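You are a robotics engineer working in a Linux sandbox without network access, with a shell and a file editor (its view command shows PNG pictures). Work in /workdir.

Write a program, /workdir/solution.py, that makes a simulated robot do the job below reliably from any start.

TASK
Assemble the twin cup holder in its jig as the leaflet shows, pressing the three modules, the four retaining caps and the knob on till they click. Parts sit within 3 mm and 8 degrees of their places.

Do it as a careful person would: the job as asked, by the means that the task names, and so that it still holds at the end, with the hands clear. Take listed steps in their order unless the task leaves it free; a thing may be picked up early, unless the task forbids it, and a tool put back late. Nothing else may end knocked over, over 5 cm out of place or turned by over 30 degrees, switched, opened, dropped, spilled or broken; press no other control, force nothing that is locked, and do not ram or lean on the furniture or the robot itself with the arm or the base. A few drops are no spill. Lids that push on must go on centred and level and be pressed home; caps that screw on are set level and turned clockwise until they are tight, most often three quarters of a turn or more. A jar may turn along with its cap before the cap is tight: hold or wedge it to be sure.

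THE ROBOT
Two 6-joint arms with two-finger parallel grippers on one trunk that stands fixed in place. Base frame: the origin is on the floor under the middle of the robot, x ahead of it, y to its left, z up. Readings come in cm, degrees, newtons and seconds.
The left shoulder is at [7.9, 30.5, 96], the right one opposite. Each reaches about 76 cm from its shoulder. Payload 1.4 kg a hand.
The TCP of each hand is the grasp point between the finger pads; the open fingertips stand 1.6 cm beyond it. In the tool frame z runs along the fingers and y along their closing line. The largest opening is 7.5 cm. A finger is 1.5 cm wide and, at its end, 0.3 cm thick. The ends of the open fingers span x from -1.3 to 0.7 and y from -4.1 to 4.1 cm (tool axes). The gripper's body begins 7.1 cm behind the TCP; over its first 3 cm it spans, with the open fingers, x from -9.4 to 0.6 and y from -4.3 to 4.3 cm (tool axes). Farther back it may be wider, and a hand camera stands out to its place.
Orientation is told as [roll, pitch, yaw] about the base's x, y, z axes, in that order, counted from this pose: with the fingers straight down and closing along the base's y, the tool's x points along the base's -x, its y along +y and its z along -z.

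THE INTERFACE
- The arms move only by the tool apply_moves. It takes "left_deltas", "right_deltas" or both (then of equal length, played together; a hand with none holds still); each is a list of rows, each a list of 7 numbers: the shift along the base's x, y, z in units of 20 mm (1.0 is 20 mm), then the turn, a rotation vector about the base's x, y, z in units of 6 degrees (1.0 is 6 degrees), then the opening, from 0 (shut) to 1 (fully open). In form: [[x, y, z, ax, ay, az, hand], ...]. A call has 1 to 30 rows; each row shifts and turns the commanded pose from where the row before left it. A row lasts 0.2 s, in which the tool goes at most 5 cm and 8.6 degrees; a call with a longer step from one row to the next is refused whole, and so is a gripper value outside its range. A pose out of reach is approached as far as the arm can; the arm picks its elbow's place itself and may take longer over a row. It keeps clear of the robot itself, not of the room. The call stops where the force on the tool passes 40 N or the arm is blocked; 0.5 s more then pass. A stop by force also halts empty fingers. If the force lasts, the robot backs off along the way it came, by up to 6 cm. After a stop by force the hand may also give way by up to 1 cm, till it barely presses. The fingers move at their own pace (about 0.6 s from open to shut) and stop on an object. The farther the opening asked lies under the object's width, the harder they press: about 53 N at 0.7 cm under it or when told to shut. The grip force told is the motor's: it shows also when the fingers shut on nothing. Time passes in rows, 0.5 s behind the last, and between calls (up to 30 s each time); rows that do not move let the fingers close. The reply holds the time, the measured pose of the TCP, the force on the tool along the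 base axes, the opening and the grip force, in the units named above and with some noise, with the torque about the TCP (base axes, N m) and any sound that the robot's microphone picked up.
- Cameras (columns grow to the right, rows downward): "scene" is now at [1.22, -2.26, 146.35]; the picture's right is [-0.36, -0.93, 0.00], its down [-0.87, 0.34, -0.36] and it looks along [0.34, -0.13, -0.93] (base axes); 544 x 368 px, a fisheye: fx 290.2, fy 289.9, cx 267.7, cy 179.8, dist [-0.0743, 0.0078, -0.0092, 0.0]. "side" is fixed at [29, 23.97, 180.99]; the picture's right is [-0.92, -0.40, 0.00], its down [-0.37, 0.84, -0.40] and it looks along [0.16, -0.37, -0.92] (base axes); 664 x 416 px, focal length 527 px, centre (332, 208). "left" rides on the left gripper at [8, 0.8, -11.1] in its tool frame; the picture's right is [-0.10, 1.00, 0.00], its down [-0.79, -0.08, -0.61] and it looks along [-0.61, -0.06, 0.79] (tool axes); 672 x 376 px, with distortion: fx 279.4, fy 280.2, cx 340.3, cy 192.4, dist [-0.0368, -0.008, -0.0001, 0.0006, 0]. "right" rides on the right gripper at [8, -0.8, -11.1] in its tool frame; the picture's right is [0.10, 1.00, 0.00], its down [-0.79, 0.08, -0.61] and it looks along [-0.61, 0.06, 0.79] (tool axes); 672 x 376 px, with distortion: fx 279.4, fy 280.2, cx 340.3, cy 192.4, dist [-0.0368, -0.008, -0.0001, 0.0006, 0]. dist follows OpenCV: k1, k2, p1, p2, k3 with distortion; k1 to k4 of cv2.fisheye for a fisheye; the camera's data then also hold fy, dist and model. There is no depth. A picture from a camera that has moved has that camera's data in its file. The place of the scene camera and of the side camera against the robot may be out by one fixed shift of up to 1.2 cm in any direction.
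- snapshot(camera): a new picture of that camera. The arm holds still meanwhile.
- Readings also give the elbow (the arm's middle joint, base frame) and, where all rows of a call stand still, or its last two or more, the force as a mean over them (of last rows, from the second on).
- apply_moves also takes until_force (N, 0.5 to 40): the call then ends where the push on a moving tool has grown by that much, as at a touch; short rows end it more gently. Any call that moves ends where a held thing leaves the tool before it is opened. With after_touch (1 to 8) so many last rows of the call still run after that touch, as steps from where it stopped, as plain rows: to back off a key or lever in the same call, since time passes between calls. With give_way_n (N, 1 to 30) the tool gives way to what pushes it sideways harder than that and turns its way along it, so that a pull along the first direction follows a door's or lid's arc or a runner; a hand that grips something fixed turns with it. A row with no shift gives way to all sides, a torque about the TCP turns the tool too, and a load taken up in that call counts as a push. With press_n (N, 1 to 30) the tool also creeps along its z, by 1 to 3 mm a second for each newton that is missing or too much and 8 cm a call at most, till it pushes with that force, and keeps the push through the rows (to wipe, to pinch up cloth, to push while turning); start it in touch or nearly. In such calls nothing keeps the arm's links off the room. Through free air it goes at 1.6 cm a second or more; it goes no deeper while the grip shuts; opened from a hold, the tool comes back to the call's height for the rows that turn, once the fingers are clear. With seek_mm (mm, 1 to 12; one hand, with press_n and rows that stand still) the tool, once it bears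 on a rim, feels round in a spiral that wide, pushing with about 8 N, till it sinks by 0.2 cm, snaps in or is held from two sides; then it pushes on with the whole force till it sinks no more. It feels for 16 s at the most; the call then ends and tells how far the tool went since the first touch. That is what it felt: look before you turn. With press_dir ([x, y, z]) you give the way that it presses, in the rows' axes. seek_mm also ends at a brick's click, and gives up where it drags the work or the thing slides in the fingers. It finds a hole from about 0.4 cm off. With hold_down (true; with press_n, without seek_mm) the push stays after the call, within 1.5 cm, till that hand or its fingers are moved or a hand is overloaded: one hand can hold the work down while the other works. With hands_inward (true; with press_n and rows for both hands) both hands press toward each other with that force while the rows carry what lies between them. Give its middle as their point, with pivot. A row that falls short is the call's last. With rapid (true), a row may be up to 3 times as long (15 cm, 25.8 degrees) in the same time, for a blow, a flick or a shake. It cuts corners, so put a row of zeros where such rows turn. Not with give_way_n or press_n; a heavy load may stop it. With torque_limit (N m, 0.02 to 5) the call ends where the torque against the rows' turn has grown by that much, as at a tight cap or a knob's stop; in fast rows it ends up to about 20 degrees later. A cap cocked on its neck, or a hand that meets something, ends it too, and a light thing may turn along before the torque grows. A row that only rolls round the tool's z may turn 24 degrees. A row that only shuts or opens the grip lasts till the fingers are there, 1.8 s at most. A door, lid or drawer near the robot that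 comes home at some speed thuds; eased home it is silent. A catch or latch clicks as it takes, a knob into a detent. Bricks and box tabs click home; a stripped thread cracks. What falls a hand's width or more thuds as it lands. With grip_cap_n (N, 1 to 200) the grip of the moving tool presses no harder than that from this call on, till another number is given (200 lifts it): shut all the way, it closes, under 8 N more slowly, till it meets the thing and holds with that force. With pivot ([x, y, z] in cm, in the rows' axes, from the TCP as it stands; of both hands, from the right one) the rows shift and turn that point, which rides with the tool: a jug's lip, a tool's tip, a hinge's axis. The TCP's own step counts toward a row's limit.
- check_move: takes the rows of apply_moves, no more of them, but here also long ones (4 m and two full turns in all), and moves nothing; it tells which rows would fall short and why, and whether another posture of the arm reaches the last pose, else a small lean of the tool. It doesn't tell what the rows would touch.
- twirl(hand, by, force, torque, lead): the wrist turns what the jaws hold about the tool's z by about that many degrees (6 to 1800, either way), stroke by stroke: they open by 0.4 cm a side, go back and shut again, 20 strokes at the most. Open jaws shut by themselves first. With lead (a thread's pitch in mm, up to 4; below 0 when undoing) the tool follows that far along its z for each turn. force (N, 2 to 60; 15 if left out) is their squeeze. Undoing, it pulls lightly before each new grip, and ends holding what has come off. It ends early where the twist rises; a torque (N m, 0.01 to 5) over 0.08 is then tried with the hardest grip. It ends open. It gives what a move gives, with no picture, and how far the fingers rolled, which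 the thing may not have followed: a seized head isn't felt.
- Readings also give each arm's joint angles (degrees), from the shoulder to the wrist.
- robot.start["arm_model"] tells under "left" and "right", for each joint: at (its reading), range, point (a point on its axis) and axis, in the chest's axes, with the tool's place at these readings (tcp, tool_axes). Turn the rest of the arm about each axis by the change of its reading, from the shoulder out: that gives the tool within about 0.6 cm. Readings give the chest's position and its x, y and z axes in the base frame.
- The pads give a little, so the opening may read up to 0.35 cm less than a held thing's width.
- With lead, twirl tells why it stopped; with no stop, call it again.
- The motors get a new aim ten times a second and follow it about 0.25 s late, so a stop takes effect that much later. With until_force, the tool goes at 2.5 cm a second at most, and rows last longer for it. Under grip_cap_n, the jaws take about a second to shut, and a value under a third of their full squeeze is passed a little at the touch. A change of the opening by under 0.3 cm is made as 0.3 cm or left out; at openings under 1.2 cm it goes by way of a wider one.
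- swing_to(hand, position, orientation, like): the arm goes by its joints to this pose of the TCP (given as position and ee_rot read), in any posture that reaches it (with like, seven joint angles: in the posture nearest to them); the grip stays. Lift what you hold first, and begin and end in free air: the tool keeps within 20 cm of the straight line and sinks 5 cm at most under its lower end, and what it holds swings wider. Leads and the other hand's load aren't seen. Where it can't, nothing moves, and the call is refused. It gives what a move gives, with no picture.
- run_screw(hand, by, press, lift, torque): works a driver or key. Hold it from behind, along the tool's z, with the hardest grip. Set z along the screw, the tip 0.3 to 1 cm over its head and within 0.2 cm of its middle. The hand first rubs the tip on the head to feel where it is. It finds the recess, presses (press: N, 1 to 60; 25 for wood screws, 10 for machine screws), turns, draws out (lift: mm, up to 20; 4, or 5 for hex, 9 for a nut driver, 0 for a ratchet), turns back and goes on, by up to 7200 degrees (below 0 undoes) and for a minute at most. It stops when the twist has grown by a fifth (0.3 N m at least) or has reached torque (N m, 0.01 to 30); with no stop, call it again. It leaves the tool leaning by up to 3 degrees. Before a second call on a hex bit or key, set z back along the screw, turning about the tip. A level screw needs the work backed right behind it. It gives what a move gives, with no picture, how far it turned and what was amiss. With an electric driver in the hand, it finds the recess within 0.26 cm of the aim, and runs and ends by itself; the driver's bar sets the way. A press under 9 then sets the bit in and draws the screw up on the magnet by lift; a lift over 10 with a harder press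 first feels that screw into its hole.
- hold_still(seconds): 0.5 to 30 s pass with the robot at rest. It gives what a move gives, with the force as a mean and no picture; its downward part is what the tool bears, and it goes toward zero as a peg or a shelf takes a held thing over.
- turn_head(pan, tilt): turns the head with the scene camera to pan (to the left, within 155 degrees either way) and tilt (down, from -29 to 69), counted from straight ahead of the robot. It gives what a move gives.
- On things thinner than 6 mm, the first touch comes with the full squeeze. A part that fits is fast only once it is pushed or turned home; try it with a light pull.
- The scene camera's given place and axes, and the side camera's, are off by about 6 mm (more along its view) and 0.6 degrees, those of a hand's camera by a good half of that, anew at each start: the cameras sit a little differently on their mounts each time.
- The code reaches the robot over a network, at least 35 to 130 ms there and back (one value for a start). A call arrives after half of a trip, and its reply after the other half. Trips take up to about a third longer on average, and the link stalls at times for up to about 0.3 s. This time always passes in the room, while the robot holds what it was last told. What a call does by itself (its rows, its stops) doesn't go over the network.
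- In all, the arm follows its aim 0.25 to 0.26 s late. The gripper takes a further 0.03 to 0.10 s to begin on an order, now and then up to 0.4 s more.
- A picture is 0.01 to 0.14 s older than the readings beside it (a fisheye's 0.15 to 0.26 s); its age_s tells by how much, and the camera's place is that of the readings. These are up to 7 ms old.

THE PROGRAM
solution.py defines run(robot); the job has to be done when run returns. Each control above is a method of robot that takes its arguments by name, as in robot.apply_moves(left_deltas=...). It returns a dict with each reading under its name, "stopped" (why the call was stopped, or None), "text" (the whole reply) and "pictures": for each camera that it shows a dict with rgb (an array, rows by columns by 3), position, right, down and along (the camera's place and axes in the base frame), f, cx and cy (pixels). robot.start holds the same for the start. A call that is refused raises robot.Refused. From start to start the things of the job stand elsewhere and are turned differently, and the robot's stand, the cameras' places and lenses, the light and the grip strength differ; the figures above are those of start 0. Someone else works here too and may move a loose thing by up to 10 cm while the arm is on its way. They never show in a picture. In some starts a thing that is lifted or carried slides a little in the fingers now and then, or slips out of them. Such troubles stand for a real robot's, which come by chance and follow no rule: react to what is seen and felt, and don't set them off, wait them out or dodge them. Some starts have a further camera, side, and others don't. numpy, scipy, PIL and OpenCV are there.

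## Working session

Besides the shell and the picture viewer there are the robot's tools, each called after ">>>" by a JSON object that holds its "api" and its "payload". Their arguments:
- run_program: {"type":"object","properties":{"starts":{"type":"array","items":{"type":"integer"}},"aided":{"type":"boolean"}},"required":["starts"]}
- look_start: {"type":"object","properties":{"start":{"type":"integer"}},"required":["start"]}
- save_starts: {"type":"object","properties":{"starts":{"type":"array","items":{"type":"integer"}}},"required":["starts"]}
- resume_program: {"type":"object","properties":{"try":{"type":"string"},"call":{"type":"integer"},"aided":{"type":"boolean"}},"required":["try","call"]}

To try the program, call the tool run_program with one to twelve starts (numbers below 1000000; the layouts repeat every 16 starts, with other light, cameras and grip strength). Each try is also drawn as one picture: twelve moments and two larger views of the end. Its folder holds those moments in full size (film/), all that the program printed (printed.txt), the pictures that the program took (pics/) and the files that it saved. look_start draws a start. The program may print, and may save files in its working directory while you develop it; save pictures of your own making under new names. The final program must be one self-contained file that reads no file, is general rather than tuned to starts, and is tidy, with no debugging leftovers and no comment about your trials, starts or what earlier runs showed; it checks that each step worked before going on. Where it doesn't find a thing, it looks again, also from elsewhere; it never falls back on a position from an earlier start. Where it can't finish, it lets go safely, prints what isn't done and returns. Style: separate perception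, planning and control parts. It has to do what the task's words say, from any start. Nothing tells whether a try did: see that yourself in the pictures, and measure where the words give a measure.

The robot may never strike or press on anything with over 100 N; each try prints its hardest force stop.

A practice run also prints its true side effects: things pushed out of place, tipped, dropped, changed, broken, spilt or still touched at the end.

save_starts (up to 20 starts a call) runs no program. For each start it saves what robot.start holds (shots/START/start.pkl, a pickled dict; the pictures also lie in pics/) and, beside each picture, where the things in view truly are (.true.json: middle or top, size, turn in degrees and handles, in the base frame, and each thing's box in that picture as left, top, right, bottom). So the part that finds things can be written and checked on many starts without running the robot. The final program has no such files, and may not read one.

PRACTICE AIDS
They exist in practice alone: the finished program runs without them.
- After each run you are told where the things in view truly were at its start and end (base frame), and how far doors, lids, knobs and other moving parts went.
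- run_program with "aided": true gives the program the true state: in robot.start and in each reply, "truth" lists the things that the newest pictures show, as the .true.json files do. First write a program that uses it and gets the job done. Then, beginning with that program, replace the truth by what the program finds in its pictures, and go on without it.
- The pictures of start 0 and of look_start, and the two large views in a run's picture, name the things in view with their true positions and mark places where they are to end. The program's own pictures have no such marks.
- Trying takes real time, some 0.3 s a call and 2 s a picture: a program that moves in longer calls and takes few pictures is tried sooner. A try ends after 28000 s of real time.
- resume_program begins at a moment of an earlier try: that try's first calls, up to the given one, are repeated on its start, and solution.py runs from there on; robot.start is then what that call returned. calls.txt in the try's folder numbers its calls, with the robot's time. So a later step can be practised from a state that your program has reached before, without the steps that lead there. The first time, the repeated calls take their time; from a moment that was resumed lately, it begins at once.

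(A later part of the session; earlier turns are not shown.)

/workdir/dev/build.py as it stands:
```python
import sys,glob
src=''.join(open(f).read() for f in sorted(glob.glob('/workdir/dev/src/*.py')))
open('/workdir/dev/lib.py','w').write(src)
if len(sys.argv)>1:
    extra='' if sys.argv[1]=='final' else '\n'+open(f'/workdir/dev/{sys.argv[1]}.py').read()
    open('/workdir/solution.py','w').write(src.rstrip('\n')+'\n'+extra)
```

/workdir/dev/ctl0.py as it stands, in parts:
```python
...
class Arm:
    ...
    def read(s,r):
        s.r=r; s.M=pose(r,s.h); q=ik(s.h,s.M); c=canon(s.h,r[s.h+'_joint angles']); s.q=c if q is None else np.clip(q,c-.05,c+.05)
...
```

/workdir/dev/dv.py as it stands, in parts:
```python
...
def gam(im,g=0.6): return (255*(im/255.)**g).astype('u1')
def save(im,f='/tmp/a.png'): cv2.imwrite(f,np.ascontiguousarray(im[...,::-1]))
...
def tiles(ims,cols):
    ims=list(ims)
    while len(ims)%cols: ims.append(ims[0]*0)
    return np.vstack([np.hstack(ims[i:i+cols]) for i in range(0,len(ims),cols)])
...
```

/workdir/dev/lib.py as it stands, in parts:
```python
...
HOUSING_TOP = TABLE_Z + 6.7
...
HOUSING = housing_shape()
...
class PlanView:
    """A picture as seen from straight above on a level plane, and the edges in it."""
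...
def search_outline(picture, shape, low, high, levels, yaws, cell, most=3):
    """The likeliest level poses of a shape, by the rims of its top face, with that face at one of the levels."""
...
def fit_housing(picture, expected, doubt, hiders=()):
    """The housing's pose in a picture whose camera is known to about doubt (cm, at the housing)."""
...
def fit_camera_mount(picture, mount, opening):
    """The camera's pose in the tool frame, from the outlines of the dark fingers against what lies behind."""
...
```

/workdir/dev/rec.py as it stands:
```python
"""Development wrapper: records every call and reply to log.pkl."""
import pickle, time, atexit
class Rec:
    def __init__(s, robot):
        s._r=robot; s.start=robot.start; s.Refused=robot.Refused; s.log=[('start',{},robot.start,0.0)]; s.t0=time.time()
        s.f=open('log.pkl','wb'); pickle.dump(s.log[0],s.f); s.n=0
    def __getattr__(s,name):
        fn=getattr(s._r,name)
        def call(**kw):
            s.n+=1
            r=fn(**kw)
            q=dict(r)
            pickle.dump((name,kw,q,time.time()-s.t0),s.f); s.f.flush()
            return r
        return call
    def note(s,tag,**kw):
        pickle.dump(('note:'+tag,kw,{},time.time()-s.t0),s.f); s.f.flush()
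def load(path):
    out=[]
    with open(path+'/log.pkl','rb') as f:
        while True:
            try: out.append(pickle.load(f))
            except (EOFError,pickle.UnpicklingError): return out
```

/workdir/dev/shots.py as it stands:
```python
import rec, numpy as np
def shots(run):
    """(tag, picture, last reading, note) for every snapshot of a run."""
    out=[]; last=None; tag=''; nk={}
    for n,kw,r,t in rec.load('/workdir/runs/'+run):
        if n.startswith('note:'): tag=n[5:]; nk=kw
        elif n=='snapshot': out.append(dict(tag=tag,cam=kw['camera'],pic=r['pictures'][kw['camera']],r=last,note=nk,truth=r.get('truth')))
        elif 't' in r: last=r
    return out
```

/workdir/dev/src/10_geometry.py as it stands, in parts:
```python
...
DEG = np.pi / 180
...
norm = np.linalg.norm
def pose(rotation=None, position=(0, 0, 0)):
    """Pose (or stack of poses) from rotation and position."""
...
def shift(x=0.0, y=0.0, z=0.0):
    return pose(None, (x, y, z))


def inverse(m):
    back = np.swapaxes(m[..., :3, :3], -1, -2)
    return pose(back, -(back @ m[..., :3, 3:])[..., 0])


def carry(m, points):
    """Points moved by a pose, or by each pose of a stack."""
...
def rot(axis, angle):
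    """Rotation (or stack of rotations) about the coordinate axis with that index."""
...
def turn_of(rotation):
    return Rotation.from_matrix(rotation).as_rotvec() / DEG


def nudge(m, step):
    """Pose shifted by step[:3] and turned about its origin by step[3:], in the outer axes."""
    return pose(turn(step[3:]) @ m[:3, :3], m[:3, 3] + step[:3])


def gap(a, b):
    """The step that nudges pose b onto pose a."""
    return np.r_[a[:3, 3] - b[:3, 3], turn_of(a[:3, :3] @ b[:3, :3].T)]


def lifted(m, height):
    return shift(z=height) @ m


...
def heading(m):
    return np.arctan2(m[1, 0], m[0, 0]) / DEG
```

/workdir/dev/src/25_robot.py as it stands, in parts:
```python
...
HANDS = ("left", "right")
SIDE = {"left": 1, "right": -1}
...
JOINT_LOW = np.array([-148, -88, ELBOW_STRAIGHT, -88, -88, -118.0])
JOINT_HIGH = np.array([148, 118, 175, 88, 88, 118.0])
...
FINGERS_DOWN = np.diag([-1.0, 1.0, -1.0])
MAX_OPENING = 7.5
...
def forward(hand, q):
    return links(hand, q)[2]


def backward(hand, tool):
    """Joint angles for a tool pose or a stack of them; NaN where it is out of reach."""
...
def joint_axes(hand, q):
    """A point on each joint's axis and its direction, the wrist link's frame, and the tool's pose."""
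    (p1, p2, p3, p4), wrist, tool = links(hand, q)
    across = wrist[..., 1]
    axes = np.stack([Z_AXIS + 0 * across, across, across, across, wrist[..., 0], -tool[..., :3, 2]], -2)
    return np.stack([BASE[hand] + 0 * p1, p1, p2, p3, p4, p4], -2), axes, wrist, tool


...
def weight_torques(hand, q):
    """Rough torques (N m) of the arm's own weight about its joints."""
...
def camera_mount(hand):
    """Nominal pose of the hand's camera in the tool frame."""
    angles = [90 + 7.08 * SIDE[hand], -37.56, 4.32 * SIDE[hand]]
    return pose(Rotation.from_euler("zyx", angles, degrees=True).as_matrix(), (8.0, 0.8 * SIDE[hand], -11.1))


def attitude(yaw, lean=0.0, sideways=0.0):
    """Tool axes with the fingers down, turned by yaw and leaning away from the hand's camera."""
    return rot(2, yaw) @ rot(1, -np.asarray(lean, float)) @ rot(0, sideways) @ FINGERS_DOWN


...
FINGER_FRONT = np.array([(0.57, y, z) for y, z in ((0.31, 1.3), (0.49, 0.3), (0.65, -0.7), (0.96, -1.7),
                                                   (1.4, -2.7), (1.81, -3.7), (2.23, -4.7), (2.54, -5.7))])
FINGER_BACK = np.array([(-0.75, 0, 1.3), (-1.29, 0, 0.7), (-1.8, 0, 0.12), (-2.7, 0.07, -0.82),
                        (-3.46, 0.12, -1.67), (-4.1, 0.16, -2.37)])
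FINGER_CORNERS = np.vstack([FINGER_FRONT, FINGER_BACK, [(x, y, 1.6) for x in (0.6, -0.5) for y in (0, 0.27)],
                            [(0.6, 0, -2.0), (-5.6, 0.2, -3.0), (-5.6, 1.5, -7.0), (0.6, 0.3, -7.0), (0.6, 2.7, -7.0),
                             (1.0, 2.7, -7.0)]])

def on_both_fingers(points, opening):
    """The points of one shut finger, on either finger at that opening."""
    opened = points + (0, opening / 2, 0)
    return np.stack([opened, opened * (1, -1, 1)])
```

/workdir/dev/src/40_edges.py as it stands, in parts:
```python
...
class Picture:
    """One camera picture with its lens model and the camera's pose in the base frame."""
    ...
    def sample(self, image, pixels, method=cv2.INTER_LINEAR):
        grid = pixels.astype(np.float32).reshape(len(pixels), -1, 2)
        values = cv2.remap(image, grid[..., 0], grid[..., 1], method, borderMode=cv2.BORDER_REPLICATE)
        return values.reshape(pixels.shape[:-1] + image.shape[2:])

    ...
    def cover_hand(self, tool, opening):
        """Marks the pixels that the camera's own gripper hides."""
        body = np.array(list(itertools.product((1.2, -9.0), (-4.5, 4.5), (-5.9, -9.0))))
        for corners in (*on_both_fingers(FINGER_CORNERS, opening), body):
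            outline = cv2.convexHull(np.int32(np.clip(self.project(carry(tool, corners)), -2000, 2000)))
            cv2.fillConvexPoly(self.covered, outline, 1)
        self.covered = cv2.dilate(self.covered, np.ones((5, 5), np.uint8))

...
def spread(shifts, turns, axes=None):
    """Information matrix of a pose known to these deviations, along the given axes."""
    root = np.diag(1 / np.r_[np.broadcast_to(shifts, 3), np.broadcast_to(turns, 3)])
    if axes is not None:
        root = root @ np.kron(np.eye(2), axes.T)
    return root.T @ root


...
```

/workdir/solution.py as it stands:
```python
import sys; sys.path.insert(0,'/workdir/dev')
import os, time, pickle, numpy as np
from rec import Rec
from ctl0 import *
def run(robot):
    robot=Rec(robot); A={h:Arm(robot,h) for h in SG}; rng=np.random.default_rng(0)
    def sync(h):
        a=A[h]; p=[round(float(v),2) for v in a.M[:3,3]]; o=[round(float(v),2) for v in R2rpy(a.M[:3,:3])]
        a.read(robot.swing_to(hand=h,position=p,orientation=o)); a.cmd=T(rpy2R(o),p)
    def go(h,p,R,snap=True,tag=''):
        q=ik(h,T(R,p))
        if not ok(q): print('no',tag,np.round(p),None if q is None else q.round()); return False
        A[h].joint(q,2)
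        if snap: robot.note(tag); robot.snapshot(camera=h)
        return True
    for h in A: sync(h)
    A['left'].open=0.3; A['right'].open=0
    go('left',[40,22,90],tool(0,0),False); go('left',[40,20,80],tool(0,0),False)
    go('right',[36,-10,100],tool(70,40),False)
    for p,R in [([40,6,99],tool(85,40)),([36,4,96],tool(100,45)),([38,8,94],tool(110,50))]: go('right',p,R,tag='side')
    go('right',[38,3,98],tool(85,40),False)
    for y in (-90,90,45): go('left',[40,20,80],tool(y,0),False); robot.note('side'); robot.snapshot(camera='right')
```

View /tmp/a.png

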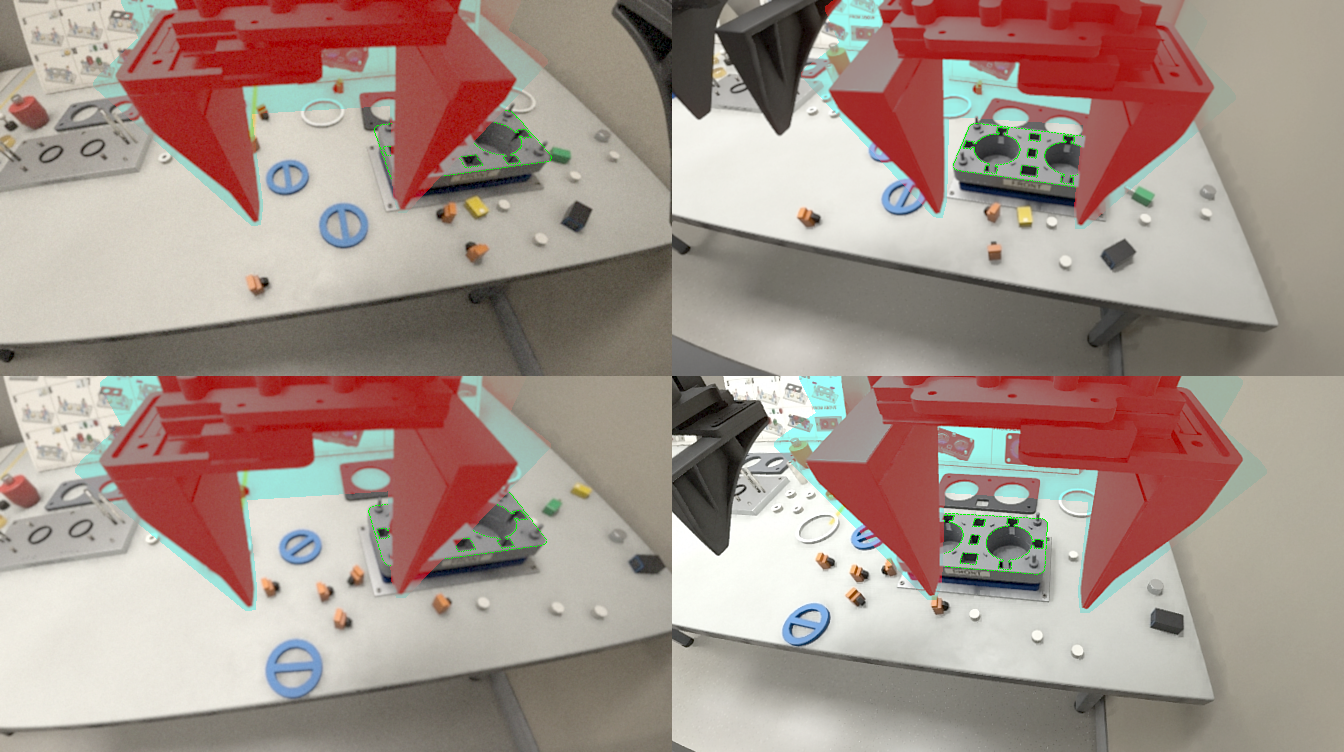

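```bash
cd /workdir/dev; python - <<'EOF'
s=open('src/25_robot.py').read()
a=s.index('FINGER_CORNERS = '); b=s.index('def on_both_fingers')
s=s[:a]+'''FINGER_POINT = np.vstack([FINGER_FRONT[:3], FINGER_BACK[:4], [(x, y, 1.6) for x in (0.6, -0.5) for y in (0, 0.27)],
                          [(0.6, 0, -0.7)]])
FINGER_ROOT = np.vstack([FINGER_FRONT[2:], FINGER_BACK[3:],
                         [(0.6, 0, -0.7), (-5.6, 0.2, -3.0), (-5.6, 1.5, -7.0), (0.6, 0.2, -7.0), (0.6, 2.6, -6.7)]])


'''+s[b:]
open('src/25_robot.py','w').write(s)
s=open('src/40_edges.py').read()
s=s.replace("(1.2, -9.0), (-4.5, 4.5), (-5.9, -9.0))))","(0.8, -9.0), (-4.5, 4.5), (-6.7, -10.0))))")
s=s.replace("(*on_both_fingers(FINGER_CORNERS, opening), body)","(*on_both_fingers(FINGER_POINT, opening), *on_both_fingers(FINGER_ROOT, opening), body)")
open('src/40_edges.py','w').write(s)
s=open('src/10_geometry.py').read()
s=s.replace('''    return np.r_[a[:3, 3] - b[:3, 3], turn_of(a[:3, :3] @ b[:3, :3].T)]
''','''    turned = turn_of(a[..., :3, :3] @ np.swapaxes(b[..., :3, :3], -1, -2))
    return np.concatenate([a[..., :3, 3] - b[..., :3, 3], turned], -1)
''')
s=s.replace('''def lifted(''','''def lever(arm):
    """Matrix that gives a body's step at a point from its step at another point, arm before it."""
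    out = np.eye(6)
    out[:3, 3:] = np.cross(np.eye(3), arm).T * DEG
    return out


def lifted(''')
open('src/10_geometry.py','w').write(s)
EOF
cat > src/50_calibration.py <<'EOF'
# ======================================================================================
# Perception: where the hand truly is
# ======================================================================================

class Calibration:
    """How one arm's true joints and camera differ from its readings, learned from known things in view.

    The values are a shift of the arm's base, a step of the camera on its mount, and for each joint
    an offset, the play toward its last motion, the sag under load and the play toward that load.
    """

    USUAL = np.r_[np.zeros(15), -0.2, np.zeros(17)]
    DOUBT = np.r_[3, 3, 0.2, np.full(6, np.inf), 2, 1.5, 1.5, 4, 3, 3, np.full(6, 0.12),
                  0.01, 0.1, 0.15, 0.3, 0.3, 0.3, 0.01, 0.01, 0.01, 0.1, 0.1, 0.1]
    SCATTER = np.diag([0.04, 0.04, 0.04, 0.12, 0.12, 0.12]) ** 2

    def __init__(self, hand, mount):
        self.hand, self.mount = hand, mount.pose
        self.values, self.views = self.USUAL.copy(), []
        unsure = np.linalg.inv(mount.information + spread(0.3, 0.25)) + np.linalg.inv(spread(0.05, 0.1))
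        self.prior = np.diag(self.DOUBT ** -2.0)
        self.prior[3:9, 3:9] = np.linalg.inv(unsure)

    def _traits(self, q, trend):
        load = weight_torques(self.hand, q)
        return np.stack([np.ones_like(load), trend + 0 * load, load, np.tanh(load / 0.05)], -2)

    def _tool(self, values, q, traits):
        return shift(*values[:3]) @ forward(self.hand, q + (values[9:].reshape(4, 6) * traits).sum(-2))

    def tool(self, q, trend):
        """The tool's true pose at these readings, the joints having last moved with that trend."""
        return self._tool(self.values, q, self._traits(q, trend))

    def camera(self):
        """The camera's true pose in the tool frame."""
        return nudge(self.mount, self.values[3:9])

    def readings(self, tool, trend=0.0):
        """The joint readings at which the tool truly has that pose; NaN where it is out of reach."""
        true = backward(self.hand, shift(*-self.values[:3]) @ tool)
        return true - (self.values[9:].reshape(4, 6) * self._traits(true - self.values[9:15], trend)).sum(-2)

    def learn(self, q, trend, picture, fit, truth, unsure=0.0):
        """Takes in that a thing fitted in the picture truly has a pose (known but for the variances unsure)."""
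        camera = truth @ inverse(fit.pose) @ picture.pose
        to_camera = lever(camera[:3, 3] - truth[:3, 3])
        variance = np.linalg.inv(fit.information + spread(50, 100)) + np.eye(6) * unsure
        weight = np.linalg.cholesky(np.linalg.inv(to_camera @ variance @ to_camera.T + self.SCATTER)).T
        self.views.append((q, self._traits(q, trend), camera, weight))
        self.views = self.views[:15] + self.views[15:][-60:]
        qs, traits, cameras, weights = (np.array(column) for column in zip(*self.views))

        def misfit(values):
            errors = gap(self._tool(values, qs, traits) @ nudge(self.mount, values[3:9]), cameras)
            return (weights @ errors[..., None])[..., 0]

        errors = misfit(self.values)
        slopes = np.stack([misfit(self.values + step) - errors for step in np.eye(len(self.values)) * 0.01], -1) * 100
        trust = np.ones(len(qs))
        for _ in range(4):
            weighted = (slopes * trust[:, None, None]).reshape(-1, len(self.values))
            step = -np.linalg.solve(weighted.T @ slopes.reshape(weighted.shape) + self.prior,
                                    weighted.T @ errors.ravel() + self.prior @ (self.values - self.USUAL))
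            trust = 1 / (1 + ((errors + slopes @ step) ** 2).sum(1) / 25)
        self.values = self.values + step


EOF
cat > src/70_arm.py <<'EOF'
# ======================================================================================
# Control: one arm
# ======================================================================================

class Halted(Exception):
    """A move was stopped before its end."""


class Arm:
    """Moves one arm by its joints, aiming past each target by what the joint's friction holds back."""

    FRICTION = np.array([0.37, 1.6, 1.0, 0.77, 0.6, 0.66])
    DROOP = np.array([0.0, -0.3, 0.0, -0.12, 0.0, 0.05])

    def __init__(self, robot, hand):
        self.robot, self.hand = robot, hand
        self.grip, self.trend = MAX_OPENING, np.zeros(6)
        self.reply = self.q = self.width = self.aim = self.lag = None
        self._read(robot.start)
        mount = fit_camera_mount(Picture(robot.start["pictures"][hand]), camera_mount(hand), self.width)
        self.calibration = Calibration(hand, mount)

    @property
    def tool(self):
        return self.calibration.tool(self.q, self.trend)

    def _read(self, reply):
        """Takes the joint angles from a reply, refined by the finer figures of the tool's pose."""
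        side, angles = SIDE[self.hand], reply[self.hand + "_joint angles"]
        q = np.array([-side * angles[0], angles[1], angles[3], angles[4], side * (angles[5] - 90), side * angles[6]])
        rotation = Rotation.from_euler("xyz", reply[self.hand + "_ee_rot"], degrees=True).as_matrix() @ FINGERS_DOWN
        points, axes, _, tool = joint_axes(self.hand, q)
        scale = np.repeat([3.0, 1.0], 3)
        slopes = np.c_[np.cross(axes, tool[:3, 3] - points) * DEG, axes] * scale
        error = gap(pose(rotation, reply[self.hand + "_position"]), tool) * scale
        q = q + np.linalg.solve(slopes @ slopes.T + np.eye(6), slopes @ error)
        if self.q is not None:
            self.trend = np.clip(self.trend + np.where(np.abs(q - self.q) > 0.1, (q - self.q) / 0.2, 0), -1, 1)
        self.reply, self.q, self.width = reply, q, reply[self.hand + "_width"]

    def take_over(self):
        """Sets the robot's commanded pose to where the arm is, so that it is known from here on."""
        self.aim = forward(self.hand, self.q)
        self.lag = np.zeros(6)
        angles = Rotation.from_matrix(self.aim[:3, :3] @ FINGERS_DOWN).as_euler("xyz", degrees=True)
        self._read(self.robot.swing_to(hand=self.hand, position=self.aim[:3, 3].tolist(), orientation=angles.tolist(),
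                                       like=list(self.reply[self.hand + "_joint angles"])))

    def _rows(self, aims):
        rows = []
        for aim in aims:
            step = gap(aim, self.aim)
            count = int(max(norm(step[:3]) / 4.9, norm(step[3:]) / 8.5)) + 1
            rows += [[*(step / count / np.repeat([2, 6], 3)).tolist(), self.grip / MAX_OPENING]] * count
            self.aim = aim
        return rows

    def _send(self, rows, **options):
        for first in range(0, len(rows), 30):
            self._read(self.robot.apply_moves(**{self.hand + "_deltas": rows[first:first + 30]}, **options))
            if self.reply["stopped"]:
                raise Halted(self.reply["stopped"])

    def follow(self, targets, rest=1):
        """Runs through the joint targets, one a row, and rests for some rows."""
        here, lag, aims = self.q, backward(self.hand, self.aim) - self.q, []
        for target in targets:
            moving = np.abs(target - here) > 0.02
            lag = np.where(moving, self.DROOP + np.sign(target - here) * self.FRICTION, lag)
            here = np.where(moving, target, here)
            aims.append(forward(self.hand, here + lag))
        self._send(self._rows(aims + aims[-1:] * rest))

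    def glide(self, waypoints, rest=1, pace=1.0):
        """Moves smoothly through the joint waypoints."""
        path = np.array([self.q, *waypoints])
        tools = forward(self.hand, path)
        steps = gap(tools[1:], tools[:-1])
        rows = np.max([norm(steps[:, :3], axis=1) / 4, norm(steps[:, 3:], axis=1) / 7,
                       np.abs(np.diff(path, axis=0)).max(1) / 7], axis=0) / pace
        marks = np.r_[0, np.cumsum(rows + 1e-6)]
        count = int(marks[-1] + min(2.0, 2 * marks[-1])) + 1
        speed = np.minimum(np.minimum(np.arange(1, count + 1), np.arange(count, 0, -1)), 3)
        places = np.cumsum(speed) / speed.sum() * marks[-1]
        self.follow(np.stack([np.interp(places, marks, joint) for joint in path.T], 1), rest)

    def look(self):
        """A picture from the hand's camera, placed by the calibration."""
        picture = Picture(self.robot.snapshot(camera=self.hand)["pictures"][self.hand])
        self.place(picture)
        picture.cover_hand(self.tool, self.width)
        return picture

    def place(self, picture):
        picture.pose = self.tool @ self.calibration.camera()


EOF
cat > exp_data.py <<'EOF'
import sys,time,pickle; sys.path.insert(0,'/workdir/dev'); import rec
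np.set_printoptions(precision=2,suppress=True,linewidth=170)
HIST=[]
class XArm(Arm):
    def follow(s,targets,rest=1):
        q0=s.q; l0=backward(s.hand,s.aim)-s.q; Arm.follow(s,targets,rest); HIST.append((s.hand,q0,targets[-1],s.q,backward(s.hand,s.aim),len(targets),rest,l0))
def okq(q,m=3): return np.isfinite(q).all() and (q>JOINT_LOW+m).all() and (q<JOINT_HIGH-m).all() and q[2]>28
def run(robot):
    robot=rec.Rec(robot); t0=time.time(); rng=np.random.default_rng(1)
    arms={h:XArm(robot,h) for h in HANDS}; H=None; first={}
    for h,a in arms.items():
        p=Picture(robot.start['pictures'][h]); a.place(p); p.cover_hand(a.tool,a.width)
        F=search_outline(p,HOUSING,(25,-55),(80,40),HOUSING_TOP+np.array([-2,0,2]),np.arange(-110,-69,4),.3)
        f=max((fit_housing(p,w,1.5) for v,w in F[:2]),key=lambda f:f.support); first[h]=(p,f)
    good=[f for p,f in first.values() if f.support>.7]
    H=pose(rot(2,np.mean([heading(f.pose) for f in good])),np.r_[np.mean([f.pose[:2,3] for f in good],0),HOUSING_TOP])
    for h,a in arms.items():
        p,f=first[h]
        if f.support>.7:
            for k in range(2): a.calibration.views=[]; a.calibration.learn(a.q,a.trend,p,f,H)
        a.take_over()
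    robot.note('H',H=H)
    def goto(a,T,rest=1):
        q=a.calibration.readings(T)
        if not okq(q): return False
        a.glide([q],rest); return True
    def shot(a,tag,doubt):
        robot.note(tag,q=a.q,trend=a.trend,tool=a.tool,width=a.width); p=a.look(); f=fit_housing(p,H,doubt)
        if f.support>.7 and f.count>200: a.calibration.learn(a.q,a.trend,p,f,H)
        open('fits.txt','a').write(f'{a.hand} {tag} {f.support:.2f} {f.count} {gap(f.pose,H)}\n')
    def park(a): a.grip=0.; goto(a,pose(attitude(0,0),(26,33*SIDE[a.hand],99)))
    for a in arms.values(): park(a)
    for h,a in arms.items():
        ys=(-5,12,30) if h=='left' else (-8,-24,-40)
        for x,y,lean,z in [(42,y,12,96) for y in ys]+[(58,y,28,95) for y in ys[::-1]]:
            if goto(a,pose(attitude(0,lean),(x,y,z))): shot(a,'survey',1.5)
        n=0; a.grip=4.
        for k in range(4000):
            T=pose(attitude(rng.uniform(-110,110),rng.uniform(-10,35),rng.uniform(-8,8)),carry(H,[rng.uniform(-9,9),rng.uniform(-5,5),rng.uniform(7,10)]))
            if okq(a.calibration.readings(T)):
                goto(a,T); shot(a,'house',.5); n+=1
                if n>=(12 if h=='right' else 8): break
        if h=='right':
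            T=pose(attitude(0,15),(48,-22,89)); goto(a,T,2); robot.note('steps')
            for sg in (1,-1):
                a.follow([a.q+sg*1.0],2)
                for st in (.05,.05,.1,.1,.2,.2,.4):
                    q0=a.q; aim=backward(h,a.aim)+sg*st; a._send(a._rows([forward(h,aim)]*2)); open('fits.txt','a').write(f'step {sg*st} {a.q-q0} lag {aim-a.q}\n')
            for k in range(10): a.follow([a.q+rng.normal(0,.3,6)],1)
        tr=robot.start['truth']; done=set()
        for t in sorted(tr,key=lambda t:t['name']):
            c=np.array(t['centre']); side='left' if c[1]>0 else 'right'
            if side!=h or t['name'] in done or 'finger' in t['name']: continue
            done.add(t['name']); n=0
            for k in range(300):
                T=pose(attitude(rng.uniform(-70,70),rng.uniform(0,40)),c*[1,1,0]+[0,0,88]); 
                T[:3,3]-=T[:3,2]*[6,6,0]
                if okq(a.calibration.readings(T)) and T[1,3]>-44 and T[0,3]<64:
                    goto(a,T); shot(a,t['name'],.5); n+=1
                    if n>=2: break
        goto(a,pose(attitude(0,15),(44,20*SIDE[h],96))); park(a)
        print(h,a.calibration.values[:21])
    pickle.dump(HIST,open('hist.pkl','wb')); print('time',time.time()-t0,t0)
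EOF
python build.py exp_data; python -c "
import sys; sys.path.insert(0,'/workdir'); import solution"
```

```text
(no output)
```

>>> {"api": "run_program", "payload": {"starts": [1,2,6], "aided": true}}

```text
start 1: the program ran to its end; ended at 175 s after 125 calls; force stops 0; side effects: none; picture: runs/008_start1/film.png
truly, at the start (base frame, cm): blue well mat middle [52.7, 19.7, 74.4], turned -85.0 degrees; white light ring middle [68.5, 12.0, 74.4], turned -90.0 degrees; blue well mat middle [42.3, 11.9, 74.4], turned 90.0 degrees; white light ring middle [65.6, -27.3, 74.4], turned 68.0 degrees; orange grip finger middle [41.3, -2.7, 75.4], turned -108.0 degrees; orange grip finger middle [35.4, -4.4, 75.4], turned -163.0 degrees; orange grip finger middle [75.5, 7.9, 75.4], turned -80.0 degrees; orange grip finger middle [69.3, 23.7, 75.4], turned 29.0 degrees; orange grip finger middle [35.2, 23.7, 75.4], turned 108.0 degrees; orange grip finger middle [60.9, 25.9, 75.4], turned -124.0 degrees; black trim bezel middle [66.3, -7.3, 74.4], turned -96.0 degrees; black charger module middle [37.8, -21.5, 75.0], turned -143.0 degrees; yellow lamp module middle [41.8, -7.8, 74.7], turned -59.0 degrees; green dimmer module middle [49.6, -25.7, 74.9], turned 59.0 degrees; silver dimmer knob middle [52.4, -37.9, 74.7], turned -86.0 degrees; white retaining cap middle [44.6, -26.1, 74.6], turned 121.0 degrees
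truly, at the end (base frame, cm): blue well mat middle [52.7, 19.7, 74.4], turned -85.0 degrees; white light ring middle [68.5, 12.0, 74.4], turned -90.0 degrees; blue well mat middle [42.3, 11.9, 74.4], turned 90.0 degrees; white light ring middle [65.6, -27.3, 74.4], turned 68.0 degrees; orange grip finger middle [41.3, -2.7, 75.4], turned -108.0 degrees; orange grip finger middle [35.4, -4.4, 75.4], turned -163.0 degrees; orange grip finger middle [75.5, 7.9, 75.4], turned -80.0 degrees; orange grip finger middle [69.3, 23.7, 75.4], turned 29.0 degrees; orange grip finger middle [35.2, 23.7, 75.4], turned 108.0 degrees; orange grip finger middle [60.9, 25.9, 75.4], turned -124.0 degrees; black trim bezel middle [66.3, -7.3, 74.4], turned -96.0 degrees; black charger module middle [37.8, -21.5, 75.0], turned -143.0 degrees; yellow lamp module middle [41.8, -7.8, 74.7], turned -59.0 degrees; green dimmer module middle [49.6, -25.7, 74.9], turned 59.0 degrees; silver dimmer knob middle [52.4, -37.9, 74.7], turned -86.0 degrees; white retaining cap middle [44.6, -26.1, 74.6], turned 121.0 degrees
left [ 0.48 -0.96  0.45  0.06 -0.04 -0.07  0.04 -0.23  0.04 -1.53 -0.55 -0.39  1.62  2.83 -0.96 -0.21 -0.06  0.06 -0.   -0.09  0.02]
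right [-1.64 -0.07  0.65  0.09  0.06 -0.11  0.14 -0.15  0.1  -0.83 -0.88  0.   -1.9  -1.64  3.69 -0.15 -0.07 -0.04 -0.03 -0.03  0.  ]
time 188.32941460609436 1798165046.2381108

start 2: the program ran to its end; ended at 175 s after 123 calls; force stops 0; side effects: none; picture: runs/008_start2/film.png
truly, at the start (base frame, cm): blue well mat middle [54.7, 15.4, 74.4], turned 34.0 degrees; white light ring middle [55.9, 28.0, 74.4], turned 153.0 degrees; blue well mat middle [35.1, 17.3, 74.4], turned -4.0 degrees; white light ring middle [68.0, -25.7, 74.4], turned -137.0 degrees; orange grip finger middle [40.5, -3.7, 75.4], turned 103.0 degrees; orange grip finger middle [46.5, 7.7, 75.4], turned -63.0 degrees; orange grip finger middle [40.0, 10.3, 75.4], turned 68.0 degrees; orange grip finger middle [70.6, 25.8, 75.4], turned 95.0 degrees; orange grip finger middle [44.9, 12.1, 75.4], turned 101.0 degrees; orange grip finger middle [47.0, 20.0, 75.4], turned 103.0 degrees; black trim bezel middle [69.9, -5.5, 74.4], turned -92.0 degrees; black charger module middle [41.6, -37.4, 75.0], turned 168.0 degrees; yellow lamp module middle [59.0, -38.1, 74.7], turned -146.0 degrees; green dimmer module middle [56.0, -30.3, 74.9], turned -59.0 degrees; silver dimmer knob middle [47.7, -37.0, 74.7], turned -10.0 degrees; white retaining cap middle [39.8, -9.2, 74.6], turned 55.0 degrees
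truly, at the end (base frame, cm): blue well mat middle [54.7, 15.4, 74.4], turned 34.0 degrees; white light ring middle [55.9, 28.0, 74.4], turned 153.0 degrees; blue well mat middle [35.1, 17.3, 74.4], turned -4.0 degrees; white light ring middle [68.0, -25.7, 74.4], turned -137.0 degrees; orange grip finger middle [40.5, -3.7, 75.4], turned 103.0 degrees; orange grip finger middle [46.5, 7.7, 75.4], turned -63.0 degrees; orange grip finger middle [40.0, 10.3, 75.4], turned 68.0 degrees; orange grip finger middle [70.6, 25.8, 75.4], turned 95.0 degrees; orange grip finger middle [44.9, 12.1, 75.4], turned 101.0 degrees; orange grip finger middle [47.0, 20.0, 75.4], turned 103.0 degrees; black trim bezel middle [69.9, -5.5, 74.4], turned -92.0 degrees; black charger module middle [41.6, -37.4, 75.0], turned 168.0 degrees; yellow lamp module middle [59.0, -38.1, 74.7], turned -146.0 degrees; green dimmer module middle [56.0, -30.3, 74.9], turned -59.0 degrees; silver dimmer knob middle [47.7, -37.0, 74.7], turned -10.0 degrees; white retaining cap middle [39.8, -9.2, 74.6], turned 55.0 degrees
left [ 1.29 -1.96 -0.04  0.1  -0.09 -0.07 -0.12 -0.2  -0.07 -0.64 -0.54 -1.19  4.1   2.48 -0.77 -0.23 -0.1   0.    0.   -0.09 -0.06]
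right [-0.99 -1.44  0.47  0.04  0.04 -0.06  0.07 -0.05  0.06 -1.07 -1.11  0.43 -1.94  1.76  2.34 -0.19 -0.06 -0.06 -0.04 -0.08 -0.06]
time 187.53558731079102 1798165046.089423

start 6: the program ran to its end; ended at 180 s after 123 calls; force stops 0; side effects: none; picture: runs/008_start6/film.png
truly, at the start (base frame, cm): blue well mat middle [39.7, 9.4, 74.4], turned 21.0 degrees; white light ring middle [63.9, 6.7, 74.4], turned -122.0 degrees; blue well mat middle [54.1, 21.6, 74.4], turned -161.0 degrees; white light ring middle [67.9, -38.9, 74.4], turned -164.0 degrees; orange grip finger middle [44.5, 24.5, 75.4], turned -53.0 degrees; orange grip finger middle [79.3, 16.4, 75.4], turned -174.0 degrees; orange grip finger middle [56.7, 29.3, 75.4], turned 147.0 degrees; orange grip finger middle [47.8, 7.2, 75.4], turned -16.0 degrees; orange grip finger middle [54.6, 13.8, 75.4], turned -83.0 degrees; orange grip finger middle [72.5, 16.5, 75.4], turned 11.0 degrees; black trim bezel middle [66.1, -14.0, 74.4], turned -96.0 degrees; black charger module middle [39.6, -10.3, 75.0], turned 28.0 degrees; yellow lamp module middle [41.6, -31.4, 74.7], turned 120.0 degrees; green dimmer module middle [51.4, -37.1, 74.9], turned -135.0 degrees; silver dimmer knob middle [37.8, -26.5, 74.7], turned 71.0 degrees; white retaining cap middle [49.5, -26.8, 74.6], turned -178.0 degrees
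truly, at the end (base frame, cm): blue well mat middle [39.7, 9.4, 74.4], turned 21.0 degrees; white light ring middle [63.9, 6.7, 74.4], turned -122.0 degrees; blue well mat middle [54.1, 21.6, 74.4], turned -161.0 degrees; white light ring middle [67.9, -38.9, 74.4], turned -164.0 degrees; orange grip finger middle [44.5, 24.5, 75.4], turned -53.0 degrees; orange grip finger middle [79.3, 16.4, 75.4], turned -174.0 degrees; orange grip finger middle [56.7, 29.3, 75.4], turned 147.0 degrees; orange grip finger middle [47.8, 7.2, 75.4], turned -16.0 degrees; orange grip finger middle [54.6, 13.8, 75.4], turned -83.0 degrees; orange grip finger middle [72.5, 16.5, 75.4], turned 11.0 degrees; black trim bezel middle [66.1, -14.0, 74.4], turned -96.0 degrees; black charger module middle [39.6, -10.3, 75.0], turned 28.0 degrees; yellow lamp module middle [41.6, -31.4, 74.7], turned 120.0 degrees; green dimmer module middle [51.4, -37.1, 74.9], turned -135.0 degrees; silver dimmer knob middle [37.8, -26.5, 74.7], turned 71.0 degrees; white retaining cap middle [52.6, -31.0, 74.6], turned 48.0 degrees
left [-2.55 -1.69  0.29  0.08 -0.08 -0.07 -0.11 -0.24 -0.09  1.04 -1.12 -1.08 -2.33  0.22 -1.35 -0.16 -0.05 -0.01 -0.02 -0.08 -0.07]
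right [-1.27 -1.67  0.48  0.08  0.03 -0.1   0.06 -0.21  0.08  0.39 -0.79 -0.26 -2.07  1.32 -0.38 -0.16 -0.07 -0.06 -0.02 -0.1  -0.09]
time 190.30896735191345 1798165046.1347873
```

```bash
cd /workdir; grep step runs/008_start1/fits.txt; grep -v step runs/008_start6/fits.txt | cut -c1-90 | awk 'NR%2==0'; cd dev; cat > t.py <<'EOF'
from dv import *
for st in (1,2,6):
    Hs=pickle.load(open(f'/workdir/runs/008_start{st}/hist.pkl','rb'))
    for h in HANDS:
        X=[x for x in Hs if x[0]==h and x[5]>2 and np.isfinite(x[4]).all()]
        d=np.array([x[2]-x[1] for x in X]); lag=np.array([x[4]-x[3] for x in X]); g=np.array([weight_torques(h,x[3]) for x in X]); o=f'{st} {h[0]} '
        for j in range(6):
            m=np.abs(d[:,j])>2.5; s=np.sign(d[m,j]); A=np.c_[s,s*0+1]; 
            if j in(1,2,3): A=np.c_[A,s*(np.abs(g[m,j])-np.abs(g[m,j]).mean()),g[m,j]-g[m,j].mean()]
            c=np.linalg.lstsq(A,lag[m,j],rcond=None)[0]; o+=f' |{c} {np.std(lag[m,j]-A@c):.2f}'
        print(o.replace('  ',' '))
print(g.mean(0),g.std(0))
EOF
python t.py
```

```text
step 0.05 [ 0.01  0.04 -0.01  0.    0.    0.04] lag [-0.12  1.    0.76  1.02  0.94  1.06]
step 0.05 [-0.01 -0.05  0.49 -0.03 -0.   -0.  ] lag [-0.06  1.1   0.31  1.11  1.    1.11]
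step 0.1 [-0.01  0.07 -0.01  0.44  0.4   0.39] lag [0.05 1.14 0.42 0.77 0.7  0.82]
step 0.1 [ 0.    0.    0.02  0.    0.   -0.  ] lag [0.15 1.24 0.51 0.86 0.8  0.92]
step 0.2 [ 0.03 -0.    0.4  -0.02  0.32  0.28] lag [0.32 1.44 0.31 1.08 0.68 0.85]
step 0.2 [ 0.02  0.29 -0.04  0.81  0.08  0.17] lag [0.49 1.35 0.54 0.47 0.8  0.88]
step 0.4 [0.43 0.12 0.65 0.01 0.5  0.48] lag [0.46 1.64 0.29 0.86 0.7  0.8 ]
step -0.05 [-0.03 -0.   -0.5   0.03 -0.03  0.02] lag [-0.31 -2.04 -0.23 -0.95 -0.91 -0.87]
step -0.05 [-0.03 -0.02 -0.31 -0.02 -0.06 -0.13] lag [-0.33 -2.08  0.03 -0.98 -0.9  -0.79]
step -0.1 [-0.   -0.05  0.01 -0.02 -0.24 -0.29] lag [-0.43 -2.12 -0.08 -1.06 -0.76 -0.6 ]
step -0.1 [-0.02 -0.14  0.   -0.17 -0.05 -0.18] lag [-0.51 -2.08 -0.19 -0.99 -0.8  -0.52]
step -0.2 [-0.2  -0.09 -0.08 -0.   -0.02  0.  ] lag [-0.52 -2.19 -0.31 -1.19 -0.98 -0.72]
step -0.2 [-0.12 -0.57  0.   -0.31 -0.4  -0.41] lag [-0.59 -1.83 -0.52 -1.08 -0.78 -0.51]
step -0.4 [-0.39 -0.38 -0.21 -0.42 -0.56 -0.23] lag [-0.61 -1.84 -0.7  -1.06 -0.62 -0.68]
left survey 0.93 292 [ 0.05 -0.04  0.36 -0.34 -0.12  0.09]
left house 0.93 626 [-0.03 -0.12  0.09 -0.24  0.37  0.08]
left house 0.94 571 [-0.1  -0.13  0.07 -0.11 -0.07 -0.09]
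left house 0.91 677 [ 0.08 -0.11  0.05 -0.23  0.1   0.12]
left house 0.90 568 [ 0.11  0.05  0.07 -0.03 -0.07  0.13]
left blue well mat 0.91 128 [-0.1  -0.13  0.13 -0.17  0.11 -0.4 ]
left white light ring 0.41 663 [-0.06 -0.52 -0.27 -0.45  0.27  1.45]
right survey 0.98 650 [ 0.5  -0.22  0.57  0.17 -0.41 -0.18]
right survey 0.96 658 [-0.04 -0.05 -0.16 -0.14  0.38  0.07]
right survey 0.32 636 [13.51 -3.66 -2.82  0.47  5.15 -6.32]
right house 0.95 299 [ 0.15 -0.1  -0.03  0.08 -0.07 -0.02]
right house 0.96 342 [ 0.01  0.1  -0.01 -0.01  0.   -0.07]
right house 0.95 599 [0.06 0.09 0.03 0.07 0.05 0.24]
right house 0.98 359 [ 0.04  0.12  0.03  0.18  0.04 -0.01]
right house 0.98 485 [0.04 0.03 0.   0.07 0.13 0.15]
right house 0.92 309 [ 0.01  0.05  0.02  0.13 -0.17 -0.07]
right black charger module 0.94 448 [ 0.08  0.1   0.08  0.14 -0.05  0.05]
right black trim bezel 0.93 84 [-0.06  0.03 -0.07  0.08  0.15  0.01]
right green dimmer module 0.93 628 [-0.04 -0.06 -0.16 -0.1   0.18  0.04]
right silver dimmer knob 0.95 246 [ 0.01  0.03 -0.03  0.03 -0.03  0.1 ]
right white retaining cap 0.96 266 [-0.05 -0.05 -0.02  0.12  0.08  0.18]
right yellow lamp module 0.93 561 [-0.06 -0.04 -0.03 -0.06  0.17  0.01]
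1 l |[ 0.42 -0.02] 0.15 |[ 1.64 -0.07 0.  -0.19] 0.31 |[ 0.61 -0.04 -0.31 0.49] 0.64 |[ 0.78 -0.17 -0.79 -0.83] 0.29 |[0.85 0.03] 0.14 |[0.75 0.05] 0.15
1 r |[ 0.35 -0.06] 0.17 |[ 1.65 -0.32 0.11 -0.07] 0.30 |[ 0.92 -0.06 0.16 0.96] 0.41 |[ 1.01 -0.12 0.04 -0.38] 0.26 |[ 0.91 -0.02] 0.17 |[ 0.94 -0. ] 0.18
2 l |[0.43 0.05] 0.24 |[ 1.63 -0.19 0.  -0.11] 0.57 |[ 0.84 -0.02 0.72 -1.3 ] 0.64 |[1.2 0.17 0.72 0.31] 0.96 |[0.69 0.01] 0.12 |[ 0.79 -0.01] 0.14
2 r |[ 0.6 -0.19] 0.87 |[ 1.57 -0.27 0.17 -0.04] 0.40 |[ 0.98 -0.06 0.75 0.14] 0.52 |[ 1.16 -0.35 0.01 0.62] 1.55 |[ 0.56 -0.25] 1.10 |[1.47 0.42] 2.32
6 l |[0.3 0.03] 0.12 |[ 1.45 -0.12 -0.05 -0.14] 0.24 |[ 0.8 -0.17 -1.34 0.89] 0.43 |[ 0.9 -0.14 0.26 -0.16] 0.22 |[1.02 0.03] 0.13 |[0.98 0.03] 0.13
6 r |[0.35 0.03] 0.17 |[ 1.56 -0.15 0.13 -0.02] 0.18 |[ 1.1 -0.27 0.17 -0.26] 0.31 |[ 0.73 -0.12 0.09 -0.44] 0.25 |[0.94 0.02] 0.19 |[0.98 0.01] 0.13
[ 0.    9.44  5.    0.27  0.02 -0.  ] [0.   2.35 0.27 0.28 0.07 0.  ]
```

```bash
cd /workdir/dev
cat >> dv.py <<'EOF'
def load_views(run):
    """pictures of a data run with their readings; housing pose"""
    L=rec.load('/workdir/runs/'+run); H=[kw['H'] for n,kw,r,t in L if n=='note:H'][0]; start=L[0][2]
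    return [s for s in shots(run)],H,start
def calibrate(run,h,verbose=False):
    S,H,start=load_views(run); S=[s for s in S if s['cam']==h]
    cal=Calibration(h,fit_camera_mount(Picture(start['pictures'][h]),camera_mount(h),7.5)); out=[]
    for s in S:
        n=s['note']; p=Picture(s['pic'],n['tool']@cal.mount); p.cover_hand(n['tool'],n['width']); f=fit_housing(p,H,.5 if len(out)>2 else 1.5)
        s['p']=p; s['f']=f; s['ok']=f.support>.75 and f.count>200
        if s['ok']:
            e=gap(cal.tool(n['q'],n['trend']),H@inverse(f.pose)@p.pose@inverse(cal.camera())); cal.learn(n['q'],n['trend'],p,f,H); s['pred']=e; out.append(s)
    for s in S:
        n=s['note']; s['model']=cal.tool(n['q'],n['trend'])@cal.camera()
        if s['ok']: s['true']=H@inverse(s['f'].pose)@s['p'].pose; s['res']=gap(s['model']@inverse(cal.camera()),s['true']@inverse(cal.camera()))
    return cal,S,H,start
EOF
cat > t.py <<'EOF'
from dv import *
for st in (1,2,6):
    for h in HANDS:
        cal,S,H,_=calibrate(f'008_start{st}',h); G=[s for s in S if s['ok']]; v=cal.values
        print(st,h,len(G),'res',np.sqrt(np.mean([s['res']**2 for s in G],0)),'pred',np.sqrt(np.mean([s['pred']**2 for s in G[6:]],0)))
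        print('    z',round(v[2],2),'mount',v[3:9],'play',v[15:21],'sag',v[22:26],'seat',v[30:33])
EOF
time python t.py
```

```text
1 left 12 res [0.03 0.08 0.07 0.22 0.13 0.15] pred [0.06 0.1  0.13 0.28 0.09 0.11]
    z 0.42 mount [ 0.07 -0.03 -0.06  0.06 -0.23  0.05] play [-0.21 -0.06  0.07 -0.   -0.08  0.02] sag [ 0.1  -0.08  0.34 -0.08] seat [0.   0.07 0.02]
1 right 25 res [0.03 0.04 0.04 0.19 0.12 0.08] pred [0.04 0.06 0.04 0.21 0.13 0.1 ]
    z 0.62 mount [ 0.09  0.05 -0.11  0.13 -0.15  0.09] play [-0.15 -0.07 -0.04 -0.02 -0.03  0.  ] sag [0.06 0.04 0.38 0.23] seat [ 0.04 -0.05 -0.01]
2 left 13 res [0.13 0.1  0.35 0.35 0.36 0.13] pred [0.06 0.05 0.18 0.1  0.17 0.13]
    z -0.11 mount [ 0.12 -0.08 -0.06 -0.11 -0.2  -0.07] play [-0.23 -0.12 -0.   -0.01 -0.09 -0.07] sag [ 0.13 -0.03  0.3   0.07] seat [0.   0.07 0.01]
2 right 21 res [0.03 0.13 0.11 0.28 0.14 0.09] pred [0.06 0.17 0.14 0.36 0.14 0.11]
    z 0.43 mount [ 0.05  0.04 -0.06  0.07 -0.05  0.06] play [-0.18 -0.05 -0.06 -0.04 -0.07 -0.07] sag [ 0.08 -0.11  0.27 -0.17] seat [0.02 0.05 0.01]
6 left 11 res [0.05 0.04 0.04 0.07 0.08 0.1 ] pred [0.11 0.08 0.06 0.12 0.05 0.15]
    z 0.22 mount [ 0.08 -0.08 -0.07 -0.11 -0.16 -0.08] play [-0.16 -0.05 -0.02 -0.   -0.08 -0.08] sag [0.09 0.05 0.26 0.04] seat [-0.01  0.09 -0.01]
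6 right 24 res [0.03 0.03 0.04 0.09 0.1  0.09] pred [0.05 0.05 0.05 0.12 0.12 0.11]
    z 0.45 mount [ 0.08  0.03 -0.08  0.06 -0.21  0.08] play [-0.16 -0.07 -0.06 -0.01 -0.1  -0.09] sag [ 0.08 -0.08  0.59  0.07] seat [ 0.03  0.06 -0.  ]
real	0m6.257s
user	0m6.096s
sys	0m0.293s
```

```bash
cd /workdir/dev; python - <<'EOF'
import re
s=open('src/50_calibration.py').read()
a=s.index('    USUAL = '); b=s.index('    SCATTER')
s=s[:a]+'''    USUAL = np.r_[np.zeros(15), -0.18, -0.07, -0.03, -0.02, -0.08, -0.05, 0, 0.09, 0, 0.35, 0.2, 0, 0, 0, 0, 0.02, 0.05, 0]
    DOUBT = np.r_[3, 3, 0.2, np.full(6, np.inf), 2, 1.5, 1.5, 4, 3, 3, np.full(6, 0.05),
                  0.01, 0.04, 0.1, 0.2, 0.2, 0.2, 0.01, 0.01, 0.01, 0.05, 0.05, 0.05]
'''+s[b:]
open('src/50_calibration.py','w').write(s)
EOF
python build.py; cat > t.py <<'EOF'
from dv import *
m=camera_mount('right'); m[1,3]=0; T=nudge(m,np.array([.08,0,-.08,0,-.17,0]))@inverse(m)
print(carry(T,FINGER_FRONT),carry(T,FINGER_BACK))
ims=[]; D={}
for st in (1,2,6):
    acc=np.zeros((400,280,3)); best=np.full((400,280),1e9)
    for h in HANDS:
        cal,S,H,start=calibrate(f'008_start{st}',h)
        D[st,h]=([dict(tag=s['tag'],pic=s['pic'],pose=s.get('true',s['model']),model=s['model'],ok=s['ok'],tool=s['model']@inverse(cal.camera()),width=s['note']['width']) for s in S],H,cal.values,start['truth'])
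        for s in S:
            if s['tag']!='survey': continue
            p=s['p']; p.pose=s['model']; v=PlanView(p,(25,-62),(109,58),74.,.3); d=norm(v.points-p.pose[:3,3],axis=-1)+1e9*(1-v.valid); k=d<best
            acc[k]=p.sample(p.rgb,v.pixels)[k]; best[k]=d[k]
    im=np.ascontiguousarray(gam(acc).transpose(1,0,2)[::-1,::-1]); im=cv2.resize(im,None,fx=1.6,fy=1.6,interpolation=cv2.INTER_CUBIC); ims.append(im); print(H[:3,3],heading(H))
pickle.dump(D,open('d008.pkl','wb'))
save(tiles(ims,2))
EOF
time python t.py
```

```text
[[ 0.61  0.31  1.2 ]
 [ 0.62  0.49  0.2 ]
 [ 0.62  0.65 -0.8 ]
 [ 0.62  0.96 -1.8 ]
 [ 0.63  1.4  -2.8 ]
 [ 0.63  1.81 -3.8 ]
 [ 0.63  2.23 -4.8 ]
 [ 0.63  2.54 -5.8 ]] [[-0.71 -0.    1.19]
 [-1.24 -0.    0.59]
 [-1.75 -0.    0.01]
 [-2.65  0.07 -0.93]
 [-3.41  0.12 -1.78]
 [-4.05  0.16 -2.49]]
[50.05 -8.96 80.7 ] -91.14461882155032
[50.59 -9.33 80.7 ] -90.38224583844439
[ 50.16 -13.36  80.7 ] -89.09281695318096
real	0m6.623s
user	0m6.419s
sys	0m0.435s
```

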